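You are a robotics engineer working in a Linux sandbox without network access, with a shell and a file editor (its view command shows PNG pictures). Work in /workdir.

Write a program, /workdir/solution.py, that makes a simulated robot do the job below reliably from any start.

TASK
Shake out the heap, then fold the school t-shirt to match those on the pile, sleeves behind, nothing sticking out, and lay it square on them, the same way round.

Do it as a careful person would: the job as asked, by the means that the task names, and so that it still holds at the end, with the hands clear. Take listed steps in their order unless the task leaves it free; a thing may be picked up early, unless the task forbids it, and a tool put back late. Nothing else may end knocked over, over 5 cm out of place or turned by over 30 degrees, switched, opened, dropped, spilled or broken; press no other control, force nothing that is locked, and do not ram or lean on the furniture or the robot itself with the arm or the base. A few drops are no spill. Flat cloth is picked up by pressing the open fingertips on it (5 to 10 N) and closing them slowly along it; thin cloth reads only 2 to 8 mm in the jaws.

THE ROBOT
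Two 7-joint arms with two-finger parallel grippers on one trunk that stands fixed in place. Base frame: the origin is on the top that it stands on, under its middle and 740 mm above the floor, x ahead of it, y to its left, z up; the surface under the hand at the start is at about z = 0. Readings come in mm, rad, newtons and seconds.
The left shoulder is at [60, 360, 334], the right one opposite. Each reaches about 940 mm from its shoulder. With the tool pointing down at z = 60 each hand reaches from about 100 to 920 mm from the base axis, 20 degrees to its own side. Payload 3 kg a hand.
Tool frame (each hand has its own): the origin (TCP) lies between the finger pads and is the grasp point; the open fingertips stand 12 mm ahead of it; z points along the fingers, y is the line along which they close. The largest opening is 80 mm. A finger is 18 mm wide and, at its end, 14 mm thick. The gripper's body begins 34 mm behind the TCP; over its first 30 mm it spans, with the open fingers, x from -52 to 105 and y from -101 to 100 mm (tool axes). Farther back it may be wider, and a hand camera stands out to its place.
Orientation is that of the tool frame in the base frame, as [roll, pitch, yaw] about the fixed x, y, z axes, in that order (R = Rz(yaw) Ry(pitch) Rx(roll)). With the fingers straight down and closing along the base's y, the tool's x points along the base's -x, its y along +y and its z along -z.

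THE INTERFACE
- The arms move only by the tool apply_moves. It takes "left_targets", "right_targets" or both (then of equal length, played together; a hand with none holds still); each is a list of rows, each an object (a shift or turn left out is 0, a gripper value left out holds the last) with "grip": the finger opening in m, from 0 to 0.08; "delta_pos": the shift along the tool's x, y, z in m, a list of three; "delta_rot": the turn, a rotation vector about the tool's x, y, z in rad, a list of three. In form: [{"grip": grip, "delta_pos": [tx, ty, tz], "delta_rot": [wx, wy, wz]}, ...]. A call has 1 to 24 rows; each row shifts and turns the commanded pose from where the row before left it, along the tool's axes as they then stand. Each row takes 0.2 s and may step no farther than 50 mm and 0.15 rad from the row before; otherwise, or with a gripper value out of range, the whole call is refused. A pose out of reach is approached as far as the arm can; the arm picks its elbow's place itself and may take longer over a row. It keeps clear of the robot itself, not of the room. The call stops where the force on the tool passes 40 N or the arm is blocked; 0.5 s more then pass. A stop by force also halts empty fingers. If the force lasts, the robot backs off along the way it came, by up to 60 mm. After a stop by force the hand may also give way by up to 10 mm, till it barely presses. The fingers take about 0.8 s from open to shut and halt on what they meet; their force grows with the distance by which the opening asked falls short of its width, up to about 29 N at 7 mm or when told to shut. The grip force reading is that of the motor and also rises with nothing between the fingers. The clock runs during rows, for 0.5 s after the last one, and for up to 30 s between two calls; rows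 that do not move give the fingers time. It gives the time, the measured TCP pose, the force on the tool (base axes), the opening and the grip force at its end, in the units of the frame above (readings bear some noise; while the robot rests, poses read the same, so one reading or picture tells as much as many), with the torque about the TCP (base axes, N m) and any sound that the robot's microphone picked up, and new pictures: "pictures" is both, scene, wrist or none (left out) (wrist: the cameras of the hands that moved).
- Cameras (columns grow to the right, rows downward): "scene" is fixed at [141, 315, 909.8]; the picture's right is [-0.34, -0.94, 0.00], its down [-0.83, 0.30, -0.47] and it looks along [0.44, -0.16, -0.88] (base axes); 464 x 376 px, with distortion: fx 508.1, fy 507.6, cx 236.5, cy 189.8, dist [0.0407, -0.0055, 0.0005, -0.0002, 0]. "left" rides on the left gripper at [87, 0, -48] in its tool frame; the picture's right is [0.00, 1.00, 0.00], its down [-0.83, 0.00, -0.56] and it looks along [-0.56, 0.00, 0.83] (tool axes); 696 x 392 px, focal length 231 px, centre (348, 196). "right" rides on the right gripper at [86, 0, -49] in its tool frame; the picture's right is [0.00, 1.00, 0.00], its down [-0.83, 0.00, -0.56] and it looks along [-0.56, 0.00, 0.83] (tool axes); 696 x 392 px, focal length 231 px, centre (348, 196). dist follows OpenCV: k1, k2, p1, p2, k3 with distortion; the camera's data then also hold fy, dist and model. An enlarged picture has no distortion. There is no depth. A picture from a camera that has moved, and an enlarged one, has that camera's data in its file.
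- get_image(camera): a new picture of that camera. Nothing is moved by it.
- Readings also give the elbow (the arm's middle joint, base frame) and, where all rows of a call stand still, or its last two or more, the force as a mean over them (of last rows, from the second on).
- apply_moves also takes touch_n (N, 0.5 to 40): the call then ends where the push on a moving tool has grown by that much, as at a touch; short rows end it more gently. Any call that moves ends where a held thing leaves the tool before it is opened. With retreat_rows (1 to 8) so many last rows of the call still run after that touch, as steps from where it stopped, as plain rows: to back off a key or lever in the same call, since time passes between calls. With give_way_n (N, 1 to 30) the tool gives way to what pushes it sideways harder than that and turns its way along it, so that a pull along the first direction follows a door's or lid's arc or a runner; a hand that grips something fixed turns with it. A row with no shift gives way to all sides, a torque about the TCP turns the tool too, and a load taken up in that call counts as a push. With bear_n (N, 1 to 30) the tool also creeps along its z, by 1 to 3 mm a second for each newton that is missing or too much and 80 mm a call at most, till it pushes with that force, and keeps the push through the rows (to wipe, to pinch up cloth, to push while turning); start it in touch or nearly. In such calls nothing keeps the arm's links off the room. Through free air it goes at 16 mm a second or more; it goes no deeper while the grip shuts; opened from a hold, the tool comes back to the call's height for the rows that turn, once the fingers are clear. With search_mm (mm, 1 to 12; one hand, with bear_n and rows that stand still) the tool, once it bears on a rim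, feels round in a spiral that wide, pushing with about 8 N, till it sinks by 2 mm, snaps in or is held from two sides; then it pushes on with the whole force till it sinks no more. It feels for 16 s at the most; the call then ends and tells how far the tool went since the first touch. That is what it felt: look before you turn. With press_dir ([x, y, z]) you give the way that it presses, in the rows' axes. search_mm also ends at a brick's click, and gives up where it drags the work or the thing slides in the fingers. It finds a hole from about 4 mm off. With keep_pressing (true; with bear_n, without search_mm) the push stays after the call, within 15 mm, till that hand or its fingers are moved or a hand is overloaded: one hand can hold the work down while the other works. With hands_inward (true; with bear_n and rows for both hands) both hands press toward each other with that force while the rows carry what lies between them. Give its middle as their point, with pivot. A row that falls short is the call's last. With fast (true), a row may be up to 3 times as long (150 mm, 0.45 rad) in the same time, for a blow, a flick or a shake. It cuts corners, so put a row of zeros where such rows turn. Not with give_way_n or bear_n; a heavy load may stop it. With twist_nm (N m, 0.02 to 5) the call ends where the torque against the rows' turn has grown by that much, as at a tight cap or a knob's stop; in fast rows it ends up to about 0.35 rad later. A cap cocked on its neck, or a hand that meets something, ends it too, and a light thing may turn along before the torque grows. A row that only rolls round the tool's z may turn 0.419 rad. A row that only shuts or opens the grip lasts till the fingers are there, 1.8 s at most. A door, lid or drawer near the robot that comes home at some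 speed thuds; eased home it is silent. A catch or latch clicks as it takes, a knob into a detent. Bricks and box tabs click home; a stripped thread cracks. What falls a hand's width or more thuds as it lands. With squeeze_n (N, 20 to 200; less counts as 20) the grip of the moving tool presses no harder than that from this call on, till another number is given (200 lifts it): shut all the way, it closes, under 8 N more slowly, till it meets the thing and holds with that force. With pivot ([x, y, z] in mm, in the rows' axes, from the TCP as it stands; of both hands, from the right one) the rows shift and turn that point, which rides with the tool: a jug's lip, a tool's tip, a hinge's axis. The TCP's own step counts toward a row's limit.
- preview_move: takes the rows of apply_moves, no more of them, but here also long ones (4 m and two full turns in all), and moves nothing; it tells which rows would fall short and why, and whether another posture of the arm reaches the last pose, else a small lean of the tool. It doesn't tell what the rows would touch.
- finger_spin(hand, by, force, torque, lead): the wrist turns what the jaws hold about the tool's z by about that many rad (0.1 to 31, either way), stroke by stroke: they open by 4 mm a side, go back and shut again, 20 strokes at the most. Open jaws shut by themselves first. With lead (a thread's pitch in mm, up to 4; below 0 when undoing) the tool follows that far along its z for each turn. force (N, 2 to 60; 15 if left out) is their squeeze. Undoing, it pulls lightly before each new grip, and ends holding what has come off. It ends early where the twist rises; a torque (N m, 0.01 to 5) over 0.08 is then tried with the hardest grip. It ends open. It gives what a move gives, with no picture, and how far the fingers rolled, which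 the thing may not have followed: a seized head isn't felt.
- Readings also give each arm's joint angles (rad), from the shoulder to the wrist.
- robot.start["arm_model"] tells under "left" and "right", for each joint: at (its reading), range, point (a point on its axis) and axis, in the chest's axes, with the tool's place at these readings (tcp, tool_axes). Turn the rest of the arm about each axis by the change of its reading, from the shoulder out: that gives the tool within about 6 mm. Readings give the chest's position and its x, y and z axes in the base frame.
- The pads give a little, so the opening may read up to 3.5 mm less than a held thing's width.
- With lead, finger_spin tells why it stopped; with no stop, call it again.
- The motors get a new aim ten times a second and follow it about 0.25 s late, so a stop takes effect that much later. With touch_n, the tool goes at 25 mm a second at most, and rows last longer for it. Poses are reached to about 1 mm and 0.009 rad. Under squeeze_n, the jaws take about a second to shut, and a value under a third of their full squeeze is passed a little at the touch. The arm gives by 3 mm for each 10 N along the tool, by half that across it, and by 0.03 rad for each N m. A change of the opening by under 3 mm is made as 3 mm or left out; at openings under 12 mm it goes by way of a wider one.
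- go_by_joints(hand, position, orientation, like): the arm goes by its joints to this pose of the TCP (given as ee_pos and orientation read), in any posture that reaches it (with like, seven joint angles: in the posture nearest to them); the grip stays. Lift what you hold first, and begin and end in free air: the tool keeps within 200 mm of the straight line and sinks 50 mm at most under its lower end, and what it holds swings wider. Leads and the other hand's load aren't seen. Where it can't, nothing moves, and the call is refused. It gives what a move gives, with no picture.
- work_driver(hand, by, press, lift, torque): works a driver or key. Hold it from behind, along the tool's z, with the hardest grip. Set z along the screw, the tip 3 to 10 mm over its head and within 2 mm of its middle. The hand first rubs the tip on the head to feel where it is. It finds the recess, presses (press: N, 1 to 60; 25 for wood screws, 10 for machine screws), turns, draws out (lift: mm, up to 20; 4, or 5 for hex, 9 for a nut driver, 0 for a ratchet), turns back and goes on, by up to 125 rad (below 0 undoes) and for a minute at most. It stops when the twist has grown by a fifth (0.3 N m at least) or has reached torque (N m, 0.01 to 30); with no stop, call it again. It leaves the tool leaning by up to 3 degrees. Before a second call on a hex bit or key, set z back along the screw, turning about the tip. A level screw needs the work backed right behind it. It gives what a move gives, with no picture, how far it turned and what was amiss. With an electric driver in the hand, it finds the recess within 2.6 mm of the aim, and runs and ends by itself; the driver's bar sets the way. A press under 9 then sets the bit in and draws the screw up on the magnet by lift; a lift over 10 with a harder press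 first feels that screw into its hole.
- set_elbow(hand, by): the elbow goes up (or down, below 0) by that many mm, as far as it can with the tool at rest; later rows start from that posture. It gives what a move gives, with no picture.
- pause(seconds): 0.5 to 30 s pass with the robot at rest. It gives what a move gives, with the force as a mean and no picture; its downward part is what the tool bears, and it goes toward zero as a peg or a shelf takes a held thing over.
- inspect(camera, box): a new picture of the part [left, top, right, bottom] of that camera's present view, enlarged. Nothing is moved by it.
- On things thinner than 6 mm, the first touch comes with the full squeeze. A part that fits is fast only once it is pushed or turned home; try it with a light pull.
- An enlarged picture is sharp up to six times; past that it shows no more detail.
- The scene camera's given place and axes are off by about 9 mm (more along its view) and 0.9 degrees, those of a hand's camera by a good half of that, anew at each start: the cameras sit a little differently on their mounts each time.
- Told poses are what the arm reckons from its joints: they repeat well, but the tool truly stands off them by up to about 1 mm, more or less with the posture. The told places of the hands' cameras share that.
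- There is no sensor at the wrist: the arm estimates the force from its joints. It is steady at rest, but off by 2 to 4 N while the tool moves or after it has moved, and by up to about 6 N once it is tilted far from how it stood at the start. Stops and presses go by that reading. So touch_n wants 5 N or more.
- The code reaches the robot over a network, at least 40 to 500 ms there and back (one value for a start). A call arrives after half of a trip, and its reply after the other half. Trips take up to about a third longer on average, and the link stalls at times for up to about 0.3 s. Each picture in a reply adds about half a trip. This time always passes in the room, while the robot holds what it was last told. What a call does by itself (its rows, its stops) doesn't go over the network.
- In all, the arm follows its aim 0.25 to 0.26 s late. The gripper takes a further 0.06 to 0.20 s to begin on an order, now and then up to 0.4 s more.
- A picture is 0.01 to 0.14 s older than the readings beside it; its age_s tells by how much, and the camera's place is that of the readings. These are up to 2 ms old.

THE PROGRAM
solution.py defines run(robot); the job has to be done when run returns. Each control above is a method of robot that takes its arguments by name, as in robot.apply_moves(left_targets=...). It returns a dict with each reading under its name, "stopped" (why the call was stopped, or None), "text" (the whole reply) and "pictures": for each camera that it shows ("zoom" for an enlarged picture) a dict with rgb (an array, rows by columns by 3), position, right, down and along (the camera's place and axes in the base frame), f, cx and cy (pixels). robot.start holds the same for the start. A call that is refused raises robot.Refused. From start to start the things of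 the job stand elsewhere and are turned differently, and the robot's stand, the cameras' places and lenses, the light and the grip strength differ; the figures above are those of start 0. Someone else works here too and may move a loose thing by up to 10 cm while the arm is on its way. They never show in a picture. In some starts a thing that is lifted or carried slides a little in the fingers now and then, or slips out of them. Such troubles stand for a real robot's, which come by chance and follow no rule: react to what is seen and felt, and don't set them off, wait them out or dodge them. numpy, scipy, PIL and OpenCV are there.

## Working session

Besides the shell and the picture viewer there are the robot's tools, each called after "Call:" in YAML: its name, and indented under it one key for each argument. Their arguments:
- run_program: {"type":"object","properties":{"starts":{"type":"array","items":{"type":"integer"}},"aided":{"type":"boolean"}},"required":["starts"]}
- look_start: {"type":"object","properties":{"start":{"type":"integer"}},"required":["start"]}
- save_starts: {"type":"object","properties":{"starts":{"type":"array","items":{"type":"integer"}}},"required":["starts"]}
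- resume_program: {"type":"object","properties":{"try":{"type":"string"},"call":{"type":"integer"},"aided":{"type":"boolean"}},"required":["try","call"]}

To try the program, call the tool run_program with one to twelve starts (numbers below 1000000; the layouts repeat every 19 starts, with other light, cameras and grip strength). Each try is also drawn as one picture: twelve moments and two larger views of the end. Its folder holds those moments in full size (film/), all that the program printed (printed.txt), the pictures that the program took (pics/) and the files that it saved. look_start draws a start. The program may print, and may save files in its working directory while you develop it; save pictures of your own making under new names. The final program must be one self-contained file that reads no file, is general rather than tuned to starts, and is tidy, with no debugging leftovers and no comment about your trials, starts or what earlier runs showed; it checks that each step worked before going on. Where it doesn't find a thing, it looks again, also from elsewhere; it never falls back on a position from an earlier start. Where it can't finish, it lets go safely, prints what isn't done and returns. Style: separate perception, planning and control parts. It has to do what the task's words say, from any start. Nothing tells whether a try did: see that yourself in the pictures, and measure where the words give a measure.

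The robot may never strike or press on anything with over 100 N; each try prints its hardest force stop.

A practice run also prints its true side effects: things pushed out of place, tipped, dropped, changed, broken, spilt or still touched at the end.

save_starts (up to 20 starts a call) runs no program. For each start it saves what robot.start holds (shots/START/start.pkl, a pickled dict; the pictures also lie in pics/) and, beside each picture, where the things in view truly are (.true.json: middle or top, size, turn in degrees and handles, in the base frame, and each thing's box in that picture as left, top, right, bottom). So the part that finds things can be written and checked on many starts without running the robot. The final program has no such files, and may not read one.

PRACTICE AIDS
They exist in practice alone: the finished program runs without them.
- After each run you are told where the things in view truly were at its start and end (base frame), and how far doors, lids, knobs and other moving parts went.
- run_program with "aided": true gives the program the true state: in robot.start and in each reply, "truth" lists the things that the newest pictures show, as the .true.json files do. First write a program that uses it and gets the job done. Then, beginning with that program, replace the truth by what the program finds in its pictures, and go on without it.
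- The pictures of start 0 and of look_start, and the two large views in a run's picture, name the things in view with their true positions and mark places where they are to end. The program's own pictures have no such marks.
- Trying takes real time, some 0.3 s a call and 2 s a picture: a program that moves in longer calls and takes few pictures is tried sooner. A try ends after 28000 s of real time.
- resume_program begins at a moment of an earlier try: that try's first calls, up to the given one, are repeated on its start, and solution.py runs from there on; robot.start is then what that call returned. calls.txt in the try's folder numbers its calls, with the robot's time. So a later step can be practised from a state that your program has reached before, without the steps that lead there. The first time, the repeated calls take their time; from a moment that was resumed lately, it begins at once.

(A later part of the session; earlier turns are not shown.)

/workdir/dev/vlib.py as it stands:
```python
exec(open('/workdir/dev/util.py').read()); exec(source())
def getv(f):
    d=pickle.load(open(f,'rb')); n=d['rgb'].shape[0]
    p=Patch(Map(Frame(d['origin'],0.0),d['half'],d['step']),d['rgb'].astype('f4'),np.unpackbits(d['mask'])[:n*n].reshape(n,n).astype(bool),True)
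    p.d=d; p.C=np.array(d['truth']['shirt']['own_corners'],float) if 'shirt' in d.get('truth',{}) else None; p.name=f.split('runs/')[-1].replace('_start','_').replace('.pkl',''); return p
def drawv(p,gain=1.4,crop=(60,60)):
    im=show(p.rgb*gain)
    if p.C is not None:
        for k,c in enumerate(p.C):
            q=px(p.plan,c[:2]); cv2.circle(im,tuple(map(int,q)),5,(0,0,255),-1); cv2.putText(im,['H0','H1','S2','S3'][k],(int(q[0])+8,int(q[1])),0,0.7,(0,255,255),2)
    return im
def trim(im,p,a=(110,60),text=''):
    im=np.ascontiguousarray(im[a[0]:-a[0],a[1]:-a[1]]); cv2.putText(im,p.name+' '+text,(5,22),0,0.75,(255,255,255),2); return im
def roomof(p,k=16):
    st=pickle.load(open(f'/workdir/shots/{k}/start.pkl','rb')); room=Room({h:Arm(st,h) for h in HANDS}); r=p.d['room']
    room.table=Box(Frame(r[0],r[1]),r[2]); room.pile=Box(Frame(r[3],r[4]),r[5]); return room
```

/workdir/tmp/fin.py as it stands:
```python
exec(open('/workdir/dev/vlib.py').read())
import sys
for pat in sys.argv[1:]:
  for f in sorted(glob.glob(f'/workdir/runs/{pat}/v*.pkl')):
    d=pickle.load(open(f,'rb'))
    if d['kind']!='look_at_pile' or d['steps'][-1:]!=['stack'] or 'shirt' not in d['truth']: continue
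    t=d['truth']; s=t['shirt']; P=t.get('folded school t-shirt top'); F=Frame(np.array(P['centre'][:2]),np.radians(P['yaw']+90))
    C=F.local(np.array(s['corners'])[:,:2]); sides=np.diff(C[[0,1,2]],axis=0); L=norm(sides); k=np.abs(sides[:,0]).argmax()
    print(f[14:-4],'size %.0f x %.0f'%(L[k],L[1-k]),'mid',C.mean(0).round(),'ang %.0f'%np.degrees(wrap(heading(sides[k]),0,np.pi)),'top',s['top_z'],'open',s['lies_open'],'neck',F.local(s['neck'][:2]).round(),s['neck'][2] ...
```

Call:
run_program:
  starts: [57,59,60,61,62,63,64,65,69,70,73,74]
  aided: true

```text
start 57: the program ran to its end; ended at 276 s after 110 calls; force stops 0; side effects: none; picture: runs/054_start57/film.png
truly, at the start (base frame, mm): blue school t-shirt middle [547.0, 330.0, 32.0], its own corners (two of the hem, then the upper outer ends) [[473.0, 358.0, 1.0], [543.0, 336.0, 1.0], [553.0, 220.0, 1.0], [528.0, 423.0, 1.0]], the middle of its top edge [615.0, 276.0, 5.0], 21% lying open; dial middle [800.0, -140.0, 208.0], turned to 0.0 degrees (shut 0.0, open 355.0); kitchen timer middle [800.0, -140.0, 177.0], turned 0.0 degrees
truly, at the end (base frame, mm): blue school t-shirt middle [411.0, 25.0, 4.0], its own corners (two of the hem, then the upper outer ends) [[639.0, 179.0, 12.0], [628.0, -120.0, 10.0], [343.0, -144.0, 10.0], [339.0, 173.0, 23.0]], the middle of its top edge [212.0, 21.0, 2.0], 92% lying open; folded school t-shirt middle [316.0, -461.0, 39.0], turned -98.0 degrees; folded school t-shirt middle [315.0, -463.0, 18.0], turned -101.0 degrees; laundry board middle [314.0, -458.0, 4.0], turned -100.0 degrees
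truly, parts that move: dial turns from 0 (shut) to 355 (open) degrees: 0 at the start, 0 to 0 on the way, 0 at the end; gadget drawer slides from 0 (shut) to 390 (open) mm: 0 at the start, 0 to 0 on the way, 0 at the end
Looking again: no cloth between the fingers
Not done: the shirt is not folded and on the pile

start 59: the program ran to its end; ended at 266 s after 114 calls; force stops 0; side effects: none; picture: runs/054_start59/film.png
truly, at the start (base frame, mm): blue school t-shirt middle [411.0, 501.0, 32.0], its own corners (two of the hem, then the upper outer ends) [[341.0, 464.0, 1.0], [404.0, 501.0, 1.0], [496.0, 430.0, 1.0], [330.0, 549.0, 1.0]], the middle of its top edge [497.0, 514.0, 5.0], 20% lying open; dial middle [750.0, 10.0, 208.0], turned to 0.0 degrees (shut 0.0, open 355.0); kitchen timer middle [750.0, 10.0, 177.0], turned 0.0 degrees; empty can middle [920.0, 50.0, 219.0], turned 0.0 degrees; kitchen scale middle [780.0, -250.0, 169.0], turned 0.0 degrees
truly, at the end (base frame, mm): blue school t-shirt middle [365.0, 49.0, 5.0], its own corners (two of the hem, then the upper outer ends) [[596.0, 201.0, 14.0], [578.0, -102.0, 12.0], [218.0, -107.0, 20.0], [323.0, 165.0, 3.0]], the middle of its top edge [181.0, 65.0, 2.0], 85% lying open
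truly, parts that move: dial turns from 0 (shut) to 355 (open) degrees: 0 at the start, 0 to 0 on the way, 0 at the end; kitchen scale tare button slides from 0 (shut) to 2 (open) mm: -0 at the start, -0 to -0 on the way, -0 at the end; gadget drawer slides from 0 (shut) to 390 (open) mm: 0 at the start, 0 to 0 on the way, 0 at the end; tub drawer slides from 0 (shut) to 390 (open) mm: 0 at the start, 0 to 0 on the way, 0 at the end
Looking again: no cloth between the fingers
Not done: the shirt is not folded and on the pile

start 60: the program ran to its end; ended at 267 s after 112 calls; force stops 0; side effects: school tee is still touched; picture: runs/054_start60/film.png
truly, at the start (base frame, mm): blue school t-shirt middle [470.0, 476.0, 32.0], its own corners (two of the hem, then the upper outer ends) [[391.0, 470.0, 1.0], [463.0, 480.0, 1.0], [521.0, 378.0, 1.0], [414.0, 552.0, 1.0]], the middle of its top edge [554.0, 455.0, 5.0], 21% lying open; dial middle [750.0, 10.0, 208.0], turned to 0.0 degrees (shut 0.0, open 355.0); kitchen timer middle [750.0, 10.0, 177.0], turned 0.0 degrees; empty can middle [920.0, 50.0, 219.0], turned 0.0 degrees; kitchen scale middle [780.0, -250.0, 169.0], turned 0.0 degrees
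truly, at the end (base frame, mm): blue school t-shirt middle [184.0, -347.0, 66.0], its own corners (two of the hem, then the upper outer ends) [[201.0, -360.0, 99.0], [220.0, -468.0, 57.0], [201.0, -333.0, 66.0], [180.0, -310.0, 68.0]], the middle of its top edge [215.0, -360.0, 119.0], 16% lying open
truly, parts that move: dial turns from 0 (shut) to 355 (open) degrees: 0 at the start, 0 to 0 on the way, 0 at the end; gadget drawer slides from 0 (shut) to 390 (open) mm: 0 at the start, 0 to 0 on the way, 0 at the end; tub drawer slides from 0 (shut) to 390 (open) mm: 0 at the start, 0 to 0 on the way, 0 at the end
Looking again: a hand fell short of its way
Not done: the shirt is not folded

start 61: the program ran to its end; ended at 320 s after 130 calls; force stops 0; side effects: none; picture: runs/054_start61/film.png
truly, at the start (base frame, mm): blue school t-shirt middle [471.0, 475.0, 32.0], its own corners (two of the hem, then the upper outer ends) [[393.0, 460.0, 1.0], [464.0, 478.0, 1.0], [534.0, 385.0, 1.0], [406.0, 544.0, 1.0]], the middle of its top edge [557.0, 465.0, 5.0], 21% lying open; dial middle [750.0, 10.0, 208.0], turned to 0.0 degrees (shut 0.0, open 355.0); kitchen timer middle [750.0, 10.0, 177.0], turned 0.0 degrees; empty can middle [920.0, 50.0, 219.0], turned 0.0 degrees; kitchen scale middle [780.0, -250.0, 169.0], turned 0.0 degrees
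truly, at the end (base frame, mm): blue school t-shirt middle [307.0, -283.0, 63.0], its own corners (two of the hem, then the upper outer ends) [[393.0, -223.0, 68.0], [402.0, -303.0, 60.0], [343.0, -340.0, 64.0], [291.0, -220.0, 59.0]], the middle of its top edge [410.0, -236.0, 51.0], 27% lying open
truly, parts that move: dial turns from 0 (shut) to 355 (open) degrees: 0 at the start, 0 to 0 on the way, 0 at the end; gadget drawer slides from 0 (shut) to 390 (open) mm: 0 at the start, 0 to 0 on the way, 0 at the end
Looking again: stopped in row 13 (left hand): the arm was blocked (arm near the other arm); the commanded pose is now the measured one
Looking again: stopped in row 3 (left hand): the arm was blocked (arm near the other arm); the commanded pose is now the measured one
Done: the shirt lies folded on the pile.

start 62: the program ran to its end; ended at 349 s after 158 calls; force stops 0; side effects: none; picture: runs/054_start62/film.png
truly, at the start (base frame, mm): blue school t-shirt middle [471.0, 402.0, 32.0], its own corners (two of the hem, then the upper outer ends) [[399.0, 368.0, 1.0], [463.0, 402.0, 1.0], [553.0, 328.0, 1.0], [391.0, 453.0, 1.0]], the middle of its top edge [557.0, 412.0, 5.0], 20% lying open; dial middle [800.0, -90.0, 208.0], turned to 0.0 degrees (shut 0.0, open 355.0); kitchen timer middle [800.0, -90.0, 177.0], turned 0.0 degrees; empty can middle [970.0, -50.0, 219.0], turned 0.0 degrees
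truly, at the end (base frame, mm): blue school t-shirt middle [357.0, -380.0, 62.0], its own corners (two of the hem, then the upper outer ends) [[457.0, -347.0, 55.0], [442.0, -430.0, 58.0], [371.0, -432.0, 59.0], [364.0, -332.0, 59.0]], the middle of its top edge [464.0, -387.0, 46.0], 28% lying open; folded school t-shirt middle [342.0, -382.0, 39.0], turned -94.0 degrees
truly, parts that move: dial turns from 0 (shut) to 355 (open) degrees: 0 at the start, 0 to 0 on the way, 0 at the end; gadget drawer slides from 0 (shut) to 390 (open) mm: 0 at the start, 0 to 0 on the way, 0 at the end; tub drawer slides from 0 (shut) to 390 (open) mm: 0 at the start, 0 to 0 on the way, 0 at the end
Looking again: stopped in row 3 (left hand): the arm was blocked (arm near the other arm); the commanded pose is now the measured one
Looking again: a hand fell short of its way
Not done: the shirt is not folded

start 63: the program ran to its end; ended at 311 s after 143 calls; force stops 0; side effects: none; picture: runs/054_start63/film.png
truly, at the start (base frame, mm): blue school t-shirt middle [551.0, 421.0, 32.0], its own corners (two of the hem, then the upper outer ends) [[474.0, 437.0, 1.0], [546.0, 426.0, 1.0], [574.0, 313.0, 1.0], [518.0, 509.0, 1.0]], the middle of its top edge [627.0, 378.0, 5.0], 21% lying open; dial middle [800.0, -90.0, 208.0], turned to 0.0 degrees (shut 0.0, open 355.0); kitchen timer middle [800.0, -90.0, 177.0], turned 0.0 degrees
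truly, at the end (base frame, mm): blue school t-shirt middle [350.0, -390.0, 66.0], its own corners (two of the hem, then the upper outer ends) [[444.0, -325.0, 51.0], [447.0, -404.0, 69.0], [371.0, -419.0, 61.0], [334.0, -325.0, 58.0]], the middle of its top edge [442.0, -369.0, 68.0], 25% lying open; folded school t-shirt middle [353.0, -395.0, 39.0], turned -77.0 degrees
truly, parts that move: dial turns from 0 (shut) to 355 (open) degrees: 0 at the start, 0 to 0 on the way, 0 at the end; gadget drawer slides from 0 (shut) to 390 (open) mm: 0 at the start, 0 to 0 on the way, 0 at the end
Looking again: stopped in row 3 (left hand): the arm was blocked (arm near the other arm); the commanded pose is now the measured one
Looking again: a hand fell short of its way
Not done: the shirt is not folded

start 64: the program ran to its end; ended at 284 s after 130 calls; force stops 0; side effects: none; picture: runs/054_start64/film.png
truly, at the start (base frame, mm): blue school t-shirt middle [474.0, 452.0, 32.0], its own corners (two of the hem, then the upper outer ends) [[396.0, 439.0, 1.0], [467.0, 455.0, 1.0], [533.0, 358.0, 1.0], [412.0, 523.0, 1.0]], the middle of its top edge [560.0, 437.0, 5.0], 20% lying open; dial middle [750.0, -40.0, 208.0], turned to 0.0 degrees (shut 0.0, open 355.0); kitchen timer middle [750.0, -40.0, 177.0], turned 0.0 degrees; empty can middle [920.0, 0.0, 219.0], turned 0.0 degrees
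truly, at the end (base frame, mm): blue school t-shirt middle [319.0, -314.0, 63.0], its own corners (two of the hem, then the upper outer ends) [[425.0, -255.0, 51.0], [402.0, -362.0, 70.0], [324.0, -377.0, 63.0], [321.0, -347.0, 71.0]], the middle of its top edge [423.0, -313.0, 54.0], 27% lying open
truly, parts that move: dial turns from 0 (shut) to 355 (open) degrees: 0 at the start, 0 to 0 on the way, 0 at the end; gadget drawer slides from 0 (shut) to 390 (open) mm: 0 at the start, 0 to 0 on the way, 0 at the end; tub drawer slides from 0 (shut) to 390 (open) mm: 0 at the start, 0 to 0 on the way, 0 at the end
Done: the shirt lies folded on the pile.

start 65: the program ran to its end; ended at 418 s after 174 calls; force stops 0; side effects: none; picture: runs/054_start65/film.png
truly, at the start (base frame, mm): blue school t-shirt middle [502.0, 271.0, 32.0], its own corners (two of the hem, then the upper outer ends) [[423.0, 277.0, 1.0], [496.0, 275.0, 1.0], [537.0, 166.0, 1.0], [459.0, 355.0, 1.0]], the middle of its top edge [582.0, 237.0, 5.0], 21% lying open; dial middle [750.0, -190.0, 208.0], turned to 0.0 degrees (shut 0.0, open 355.0); kitchen timer middle [750.0, -190.0, 177.0], turned 0.0 degrees
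truly, at the end (base frame, mm): blue school t-shirt middle [420.0, -134.0, 17.0], its own corners (two of the hem, then the upper outer ends) [[332.0, 41.0, 2.0], [446.0, -102.0, 2.0], [416.0, -124.0, 24.0], [441.0, 32.0, 1.0]], the middle of its top edge [504.0, -139.0, 3.0], 32% lying open; folded school t-shirt middle [306.0, -486.0, 39.0], turned -64.0 degrees; folded school t-shirt middle [303.0, -486.0, 18.0], turned -67.0 degrees; laundry board middle [302.0, -485.0, 4.0], turned -65.0 degrees
truly, parts that move: dial turns from 0 (shut) to 355 (open) degrees: 0 at the start, 0 to 0 on the way, 0 at the end; gadget drawer slides from 0 (shut) to 390 (open) mm: 0 at the start, 0 to 0 on the way, 0 at the end; tub drawer slides from 0 (shut) to 390 (open) mm: 0 at the start, 0 to 0 on the way, 0 at the end
Looking again: stopped in row 3 (left hand): the arm was blocked (arm near the other arm); the commanded pose is now the measured one
Looking again: stopped in row 1 (right hand): the held thing left the tool; the commanded pose is now the measured one
Looking again: a hand fell short of its way
Not done: the shirt is not folded and on the pile

start 69: the program ran to its end; ended at 431 s after 217 calls; force stops 10, the hardest at 40 N; side effects: none; picture: runs/054_start69/film.png
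truly, at the start (base frame, mm): blue school t-shirt middle [495.0, 309.0, 32.0], its own corners (two of the hem, then the upper outer ends) [[416.0, 304.0, 1.0], [488.0, 313.0, 1.0], [545.0, 211.0, 1.0], [439.0, 385.0, 1.0]], the middle of its top edge [579.0, 287.0, 5.0], 20% lying open; dial middle [750.0, -190.0, 208.0], turned to 0.0 degrees (shut 0.0, open 355.0); kitchen timer middle [750.0, -190.0, 177.0], turned 0.0 degrees; empty can middle [920.0, -150.0, 219.0], turned 0.0 degrees
truly, at the end (base frame, mm): blue school t-shirt middle [488.0, -20.0, 9.0], its own corners (two of the hem, then the upper outer ends) [[590.0, 198.0, 2.0], [380.0, 146.0, 2.0], [356.0, -200.0, 4.0], [574.0, -71.0, 1.0]], the middle of its top edge [560.0, -192.0, 8.0], 56% lying open; folded school t-shirt middle [302.0, -493.0, 39.0], turned -99.0 degrees; folded school t-shirt middle [300.0, -494.0, 18.0], turned -102.0 degrees; laundry board middle [300.0, -489.0, 4.0], turned -101.0 degrees
truly, parts that move: dial turns from 0 (shut) to 355 (open) degrees: 0 at the start, 0 to 0 on the way, 0 at the end; gadget drawer slides from 0 (shut) to 390 (open) mm: 0 at the start, 0 to 0 on the way, 0 at the end; tub drawer slides from 0 (shut) to 390 (open) mm: 0 at the start, 0 to 0 on the way, 0 at the end
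Looking again: no cloth between the fingers
Looking again: no cloth between the fingers
Looking again: no cloth between the fingers
Looking again: no cloth between the fingers
Looking again: no cloth between the fingers
Not done: the shirt is not folded and on the pile

start 70: the program ran to its end; ended at 252 s after 120 calls; force stops 2, the hardest at 40 N; side effects: none; picture: runs/054_start70/film.png
truly, at the start (base frame, mm): blue school t-shirt middle [479.0, 457.0, 32.0], its own corners (two of the hem, then the upper outer ends) [[400.0, 466.0, 1.0], [473.0, 461.0, 1.0], [510.0, 351.0, 1.0], [438.0, 542.0, 1.0]], the middle of its top edge [557.0, 420.0, 5.0], 20% lying open; dial middle [750.0, -40.0, 208.0], turned to 0.0 degrees (shut 0.0, open 355.0); kitchen timer middle [750.0, -40.0, 177.0], turned 0.0 degrees; empty can middle [920.0, 0.0, 219.0], turned 0.0 degrees
truly, at the end (base frame, mm): blue school t-shirt middle [376.0, 40.0, 8.0], its own corners (two of the hem, then the upper outer ends) [[599.0, 85.0, 13.0], [588.0, 24.0, 15.0], [332.0, -11.0, 33.0], [234.0, 78.0, 7.0]], the middle of its top edge [181.0, 26.0, 2.0], 55% lying open; folded school t-shirt middle [298.0, -344.0, 18.0], turned -107.0 degrees; laundry board middle [298.0, -342.0, 4.0], turned -106.0 degrees
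truly, parts that move: dial turns from 0 (shut) to 355 (open) degrees: 0 at the start, 0 to 0 on the way, 0 at the end; kitchen scale tare button slides from 0 (shut) to 2 (open) mm: -0 at the start, -0 to -0 on the way, -0 at the end; gadget drawer slides from 0 (shut) to 390 (open) mm: 0 at the start, 0 to 0 on the way, 0 at the end; tub drawer slides from 0 (shut) to 390 (open) mm: 0 at the start, 0 to 0 on the way, 0 at the end
Looking again: no cloth between the fingers
Looking again: a hand fell short of its way
Not done: a hand fell short of its way

start 73: the program ran to its end; ended at 257 s after 119 calls; force stops 0; side effects: none; picture: runs/054_start73/film.png
truly, at the start (base frame, mm): blue school t-shirt middle [557.0, 304.0, 32.0], its own corners (two of the hem, then the upper outer ends) [[479.0, 316.0, 1.0], [551.0, 309.0, 1.0], [585.0, 198.0, 1.0], [519.0, 391.0, 1.0]], the middle of its top edge [634.0, 265.0, 5.0], 21% lying open; kitchen timer middle [800.0, -140.0, 177.0], turned 0.0 degrees
truly, at the end (base frame, mm): blue school t-shirt middle [492.0, 29.0, 8.0], its own corners (two of the hem, then the upper outer ends) [[539.0, -243.0, 10.0], [333.0, -55.0, 2.0], [481.0, 234.0, 4.0], [355.0, 2.0, 6.0]], the middle of its top edge [537.0, 184.0, 2.0], 48% lying open; folded school t-shirt middle [315.0, -460.0, 39.0], turned -97.0 degrees; folded school t-shirt middle [313.0, -463.0, 18.0], turned -100.0 degrees; laundry board middle [312.0, -457.0, 4.0], turned -99.0 degrees
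truly, parts that move: dial turns from 0 (shut) to 355 (open) degrees: 0 at the start, 0 to 0 on the way, 0 at the end; gadget drawer slides from 0 (shut) to 390 (open) mm: 0 at the start, 0 to 0 on the way, 0 at the end
Looking again: no cloth between the fingers
Not done: the shirt is not folded and on the pile

start 74: the program ran to its end; ended at 267 s after 122 calls; force stops 3, the hardest at 40 N; side effects: none; picture: runs/054_start74/film.png
truly, at the start (base frame, mm): blue school t-shirt middle [490.0, 254.0, 32.0], its own corners (two of the hem, then the upper outer ends) [[416.0, 283.0, 1.0], [485.0, 260.0, 1.0], [493.0, 144.0, 1.0], [472.0, 347.0, 1.0]], the middle of its top edge [556.0, 198.0, 5.0], 20% lying open; dial middle [750.0, -190.0, 208.0], turned to 0.0 degrees (shut 0.0, open 355.0); kitchen timer middle [750.0, -190.0, 177.0], turned 0.0 degrees; empty can middle [920.0, -150.0, 219.0], turned 0.0 degrees
truly, at the end (base frame, mm): blue school t-shirt middle [432.0, -9.0, 14.0], its own corners (two of the hem, then the upper outer ends) [[515.0, 27.0, 8.0], [506.0, -46.0, 11.0], [431.0, -50.0, 9.0], [436.0, 71.0, 8.0]], the middle of its top edge [539.0, 3.0, 2.0], 27% lying open; folded school t-shirt middle [266.0, -524.0, 39.0], turned -98.0 degrees; folded school t-shirt middle [264.0, -527.0, 18.0], turned -100.0 degrees; laundry board middle [263.0, -520.0, 4.0], turned -99.0 degrees
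truly, parts that move: dial turns from 0 (shut) to 355 (open) degrees: 0 at the start, 0 to 0 on the way, 0 at the end; gadget drawer slides from 0 (shut) to 390 (open) mm: 0 at the start, 0 to 0 on the way, 0 at the end
Looking again: no cloth between the fingers
Looking again: no cloth between the fingers
Not done: stopped in row 3 (left hand): the arm was blocked (forearm on the other arm); the commanded pose is now the measured one
```

```bash
cd /workdir; for k in 57 59 69 70 73 74; do echo "== $k $(grep VAR runs/054_start$k/log.txt | tail -1)"; grep -B9 -m1 "PRINT" runs/054_start$k/log.txt | cut -c1-230; done
```

```text
== 57 VAR ROUND 0.0
   STEP shoulders [262.  30.] 3.14 {'right': array([ 296.9, -119. ,   15. ,    2. ,    0. ,    0. ]), 'left': array([300.9, 162.3,  15. ,  -2. ,   0. ,   0. ])}
#73 apply  t=184/840 l:[279 172  88] F[-1 -1 -1] w40.0 q r:[ 277 -128   91] F[-1 -1 -1] w39.8 q 
#74 apply  t=186/846 l:[283 170  21] F[0 0 0] w40.0 q r:[ 280 -126   21] F[ 0 -1  1] w39.8 q 
#75 apply ['bear_n'] t=189/861 l:[301 162  15] F[0 0 4] w0.0 q r:[ 298 -119   15] F[ 0 -2  8] w3.4 q 
#76 apply  t=190/868 l:[301 162  21] F[-1  0 -2] w0.0 q 
#77 apply  t=191/876 l:[301 162  21] F[-1 -1 -1] w40.0 q 
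#78 apply  t=193/890 l:[301 162  96] F[-1 -1  0] w40.0 q[ 1.6 -0.2 -1.   3.  -0.4  0.3 -1. ] 
#79 apply  t=196/906 l:[289 167  21] F[0 0 0] w40.0 q 
#80 apply ['bear_n'] t=198/931 l:[308 159  14] F[-4  1  7] w0.0 q 
PRINT Looking again: no cloth between the fingers
== 59 VAR ROUND 0.35
   STEP shoulders [232.  45.] 3.14 {'right': array([ 588. , -211.8,   15. ,    0.1,    0. ,    0. ]), 'left': array([356.9, -51.4,  15. ,  -1. ,   0. ,   0. ])}
#49 apply  t=119/564 l:[340 -60  89] F[-1 -1  0] w40.0 q r:[ 589 -231   89] F[0 0 1] w40.3 q 
#50 apply  t=120/568 l:[340 -62  21] F[-1 -1  1] w40.0 q r:[ 590 -231   22] F[-1 -1  2] w40.3 q 
#51 apply ['bear_n'] t=122/588 l:[357 -52  15] F[-2  1  7] w3.2 q r:[ 588 -212   13] F[-1 -1  3] w0.0 q 
#52 apply  t=123/597 r:[ 588 -212   23] F[-1 -2  3] w0.0 q 
#53 apply  t=125/606 r:[ 588 -212   22] F[-1 -2  3] w40.0 q 
#54 apply  t=126/616 r:[ 588 -212   97] F[-2 -1  1] w40.0 q 
#55 apply  t=127/625 r:[ 589 -224   21] F[-1 -3  1] w40.0 q 
#56 apply ['bear_n'] t=130/641 r:[ 588 -204   14] F[-2 -2  3] w0.0 q 
PRINT Looking again: no cloth between the fingers
== 69 VAR ROUND 0.0
#105 apply  t=241/1032 l:[170  74  24] F[-2 -1  1] w41.7 q r:[162 -74  24] F[ 1 -2  0] w42.1 q 
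#106 apply ['bear_n'] t=242/1042 l:[170  74  21] F[-2  0  2] w41.7 q r:[162 -75  19] F[ 0 -1  1] w42.1 q 
#107 apply ['bear_n'] t=243/1053 l:[170  76  17] F[-2  0  2] w41.7 q r:[161 -75  16] F[1 1 0] w42.1 q stopped in row 2 (right hand): the force on the tool passed its limit at 40 N (the readings are from after the stop); the comman
#108 apply  t=244/1061 l:[170  76  25] F[-2  0  0] w41.7 q r:[160 -75  23] F[ 0  0 -1] w42.1 q 
#109 apply  t=244/1067 l:[170  76  25] F[-2  0  1] w41.7 q r:[160 -75  23] F[ 0  0 -1] w42.1 q 
#110 apply  t=246/1072 l:[170  76 100] F[-1 -2  0] w41.7 q r:[161 -75  98] F[0 0 0] w42.1 q[ 2.1 -0.2 -1.   2.9 -0.6  0.4  0.1] 
#111 apply  t=247/1077 l:[178  75  24] F[-2  0  2] w41.7 q r:[171 -74  24] F[ 0 -1  0] w42.1 q 
#112 apply ['bear_n'] t=248/1088 l:[178  75  22] F[-2  0  2] w41.7 q r:[171 -75  20] F[0 0 1] w42.1 q 
#113 apply ['bear_n'] t=249/1095 l:[176  76  19] F[-1  0  2] w41.7 q r:[169 -74  17] F[1 0 0] w42.1 q stopped in row 3 (right hand): the force on the tool passed its limit at 40 N (the readings are from after the stop); the comman
PRINT Looking again: no cloth between the fingers
== 70 VAR ROUND 0.0
#98 apply  t=224/1045 l:[202 114  24] F[-1 -1 -3] w42.0 q r:[204 -46  25] F[0 1 0] w41.8 q 
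#99 apply ['bear_n'] t=225/1054 l:[202 114  17] F[-2  0  1] w42.0 q r:[204 -46  22] F[0 1 0] w41.8 q 
#100 apply ['bear_n'] t=226/1067 l:[201 114  16] F[-1  0  1] w42.0 q r:[203 -47  17] F[-1  0  1] w41.8 q stopped in row 3 (right hand): the force on the tool passed its limit at 40 N (the readings are from after the stop); the com
#101 apply  t=227/1074 l:[202 114  24] F[ 0 -1 -4] w42.0 q r:[203 -48  25] F[-1  1  1] w41.8 q 
#102 apply  t=228/1079 l:[202 114  24] F[ 0 -1 -4] w42.0 q r:[203 -48  25] F[-1  1  2] w41.8 q 
#103 apply  t=230/1085 l:[201 114  98] F[-1  0 -4] w42.0 q[ 2.1 -0.3 -1.2  2.9 -0.7  0.6  0.1] r:[203 -47 100] F[ 0  0 -1] w41.8 q[ 2.  -0.1 -0.9  2.9 -0.7  0.3  0.1] 
#104 apply  t=232/1092 l:[209 114  25] F[ 1 -2 -2] w42.0 q r:[213 -46  24] F[1 0 2] w41.8 q 
#105 apply ['bear_n'] t=234/1104 l:[210 114  19] F[-2  0  0] w42.0 q r:[213 -46  22] F[1 0 3] w41.8 q 
#106 apply ['bear_n'] t=234/1113 l:[208 114  17] F[-3  2  2] w42.0 q r:[211 -46  19] F[-1  0  1] w41.8 q stopped in row 3 (left hand): the force on the tool passed its limit at 40 N (the readings are from after the stop); the comm
PRINT Looking again: no cloth between the fingers
== 73 VAR ROUND 0.35
#36 apply  t=73/283 l:[385 202  91] F[0 1 1] w40.0 q r:[ 414 -260   90] F[-1 -1  2] w40.0 q 
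#37 apply  t=75/292 l:[382 204  21] F[ 0 -1  0] w40.0 q r:[ 414 -259   22] F[ 1 -1  1] w40.0 q 
#38 apply ['bear_n'] t=77/316 l:[387 185  17] F[-1  2  7] w0.6 q r:[ 404 -242   17] F[ 3 -3  6] w2.6 q 
#39 apply  t=78/324 l:[386 185  23] F[ 2 -2  1] w0.3 q 
#40 apply  t=79/339 l:[386 185  23] F[ 2 -2  1] w40.3 q 
#41 apply  t=81/358 l:[388 185  97] F[ 2 -1  1] w40.3 q 
#42 apply  t=82/366 l:[384 195  21] F[-1 -1  1] w40.3 q 
#43 apply ['bear_n'] t=84/396 l:[389 176  17] F[-1  1  5] w1.4 q 
#44 apply  t=87/428 l:[290 213 443] F[ 0 -1 -1] w0.0 q r:[ 290 -215  443] F[0 0 0] w2.6 q 
PRINT Looking again: no cloth between the fingers
== 74 VAR ROUND 0.35
#73 apply  t=165/696 l:[173  68  23] F[0 0 1] w41.8 q r:[181 -89  24] F[ 1  0 -1] w42.2 q 
#74 apply ['bear_n'] t=166/705 l:[173  68  22] F[ 0 -1  1] w41.8 q r:[181 -89  19] F[1 0 1] w42.2 q 
#75 apply ['bear_n'] t=168/713 l:[172  69  19] F[0 0 0] w41.8 q r:[180 -91  16] F[ 1 -1  0] w42.2 q stopped in row 2 (right hand): the force on the tool passed its limit at 40 N (the readings are from after the stop); the commande
#76 apply  t=168/721 l:[172  69  27] F[-1 -1  0] w41.8 q r:[180 -91  24] F[ 1  0 -1] w42.2 q 
#77 apply  t=169/725 l:[172  69  27] F[-1 -1  0] w41.8 q r:[180 -91  24] F[1 0 0] w42.2 q 
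#78 apply  t=171/728 l:[172  68 102] F[0 0 0] w41.8 q r:[180 -91  98] F[ 0 -1  0] w42.2 q 
#79 apply  t=172/733 l:[181  68  25] F[-1  0  0] w41.8 q r:[190 -88  25] F[0 0 1] w42.2 q 
#80 apply ['bear_n'] t=173/742 l:[182  69  19] F[ 0 -1  2] w41.8 q r:[190 -88  20] F[1 0 0] w42.2 q 
#81 apply ['bear_n'] t=174/752 l:[181  68  17] F[-1 -1  3] w41.8 q r:[188 -90  17] F[ 2 -1  1] w41.8 q stopped in row 2 (left hand): the force on the tool passed its limit at 40 N (the readings are from after the stop); the comman
PRINT Looking again: no cloth between the fingers
```

```bash
cd /workdir; python3 tmp/fin.py '054*' | cut -c1-250; grep -h "PACKET" runs/054_start*/log.txt | head -0; for d in runs/054_*; do echo "$d $(grep 'VAR R' $d/log.txt) $(grep -h 'plan_half_fold' $d/log.txt | tail -1 | sed 's/.*drag/drag/')"; grep -A4 "^LOOK.* look(" $d/log.txt | grep -E "^LOOK|PACKET" | grep -B1 PACKET | cut -c1-140 | grep -v "^--" | paste - - | sed 's/look(10,) call [0-9]*//; s/after.*PACKET//' | head -2; done
```

```text
054_start61/v11 size 175 x 187 mid [10.  1.] ang -1 top 89.0 open 0.27 neck [122.  14.] 51.0 own [[111.0, 32.0], [92.0, -46.0], [24.0, -61.0], [16.0, 70.0]] pile err [-3.  1.] -0.4
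054_start64/v10 size 193 x 188 mid [15.  8.] ang -6 top 87.0 open 0.27 neck [116.  -7.] 54.0 own [[125.0, 50.0], [89.0, -53.0], [10.0, -59.0], [11.0, -29.0]] pile err [0. 1.] -0.3
runs/054_start57 VAR ROUND 0.0 
runs/054_start59 VAR ROUND 0.35 
runs/054_start60 VAR ROUND 0.35 drag', np.int64(84), 'fold', -204)
LOOK v07  t=215  [420.8  62.9] 15.6 [222.3 198.6] excess 6 disc [-8.1 -3.5] fill 0.89 []
runs/054_start61 VAR ROUND 0.35 drag', np.int64(60), 'fold', -198)
LOOK v07  t=228  [420.   14.2] -5.3 [199.6 187.9] excess 4 disc [-7.   7.1] fill 0.95 ['length']
LOOK v09  t=260  [424.8  12.7] -4.4 [209.1 189.3] excess 5 disc [-9.5  8.8] fill 0.93 []
runs/054_start62 VAR ROUND 0.0 drag', np.int64(60), 'fold', -207)
LOOK v09  t=269  [496.8  27. ] -1.3 [212.1 193.4] excess 4 disc [-8.4  4.9] fill 0.97 []
LOOK v11  t=303  [497.6  26.9] -1.1 [213.8 193.9] excess 5 disc [-6.9  5. ] fill 0.97 []
runs/054_start63 VAR ROUND 0.0 drag', np.int64(60), 'fold', -202)
LOOK v08  t=240  [474.2   4.4] 1.1 [211.6 189.6] excess 3 disc [-22.5   4.5] fill 0.98 []
LOOK v10  t=265  [474.7   4.6] 1.1 [212.2 190.8] excess 4 disc [-22.    4.2] fill 0.98 []
runs/054_start64 VAR ROUND 0.0 drag', np.int64(60), 'fold', -205)
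LOOK v08  t=232  [442.    1.6] -3.0 [208.8 194.7] excess 5 disc [-14.1  -0.2] fill 0.97 []
runs/054_start65 VAR ROUND 0.35 drag', np.int64(48), 'fold', -207)
LOOK v07  t=246  [449.6   9.2] 1.9 [213.9 191.4] excess 2 disc [-17.8  -1.3] fill 0.95 []
LOOK v09  t=282  [449.8   9.1] 2.0 [213.1 192.6] excess 3 disc [-16.6  -0.7] fill 0.95 []
runs/054_start69 VAR ROUND 0.0 drag', np.int64(36), 'fold', -205)
runs/054_start70 VAR ROUND 0.0 drag', np.int64(72), 'fold', -195)
runs/054_start73 VAR ROUND 0.35 
runs/054_start74 VAR ROUND 0.35 drag', np.int64(60), 'fold', -203)
LOOK v07  t=214  [441.4  -6.7] 2.5 [224.7 188.2] excess 9 disc [-7.6  6.9] fill 0.94 []
```

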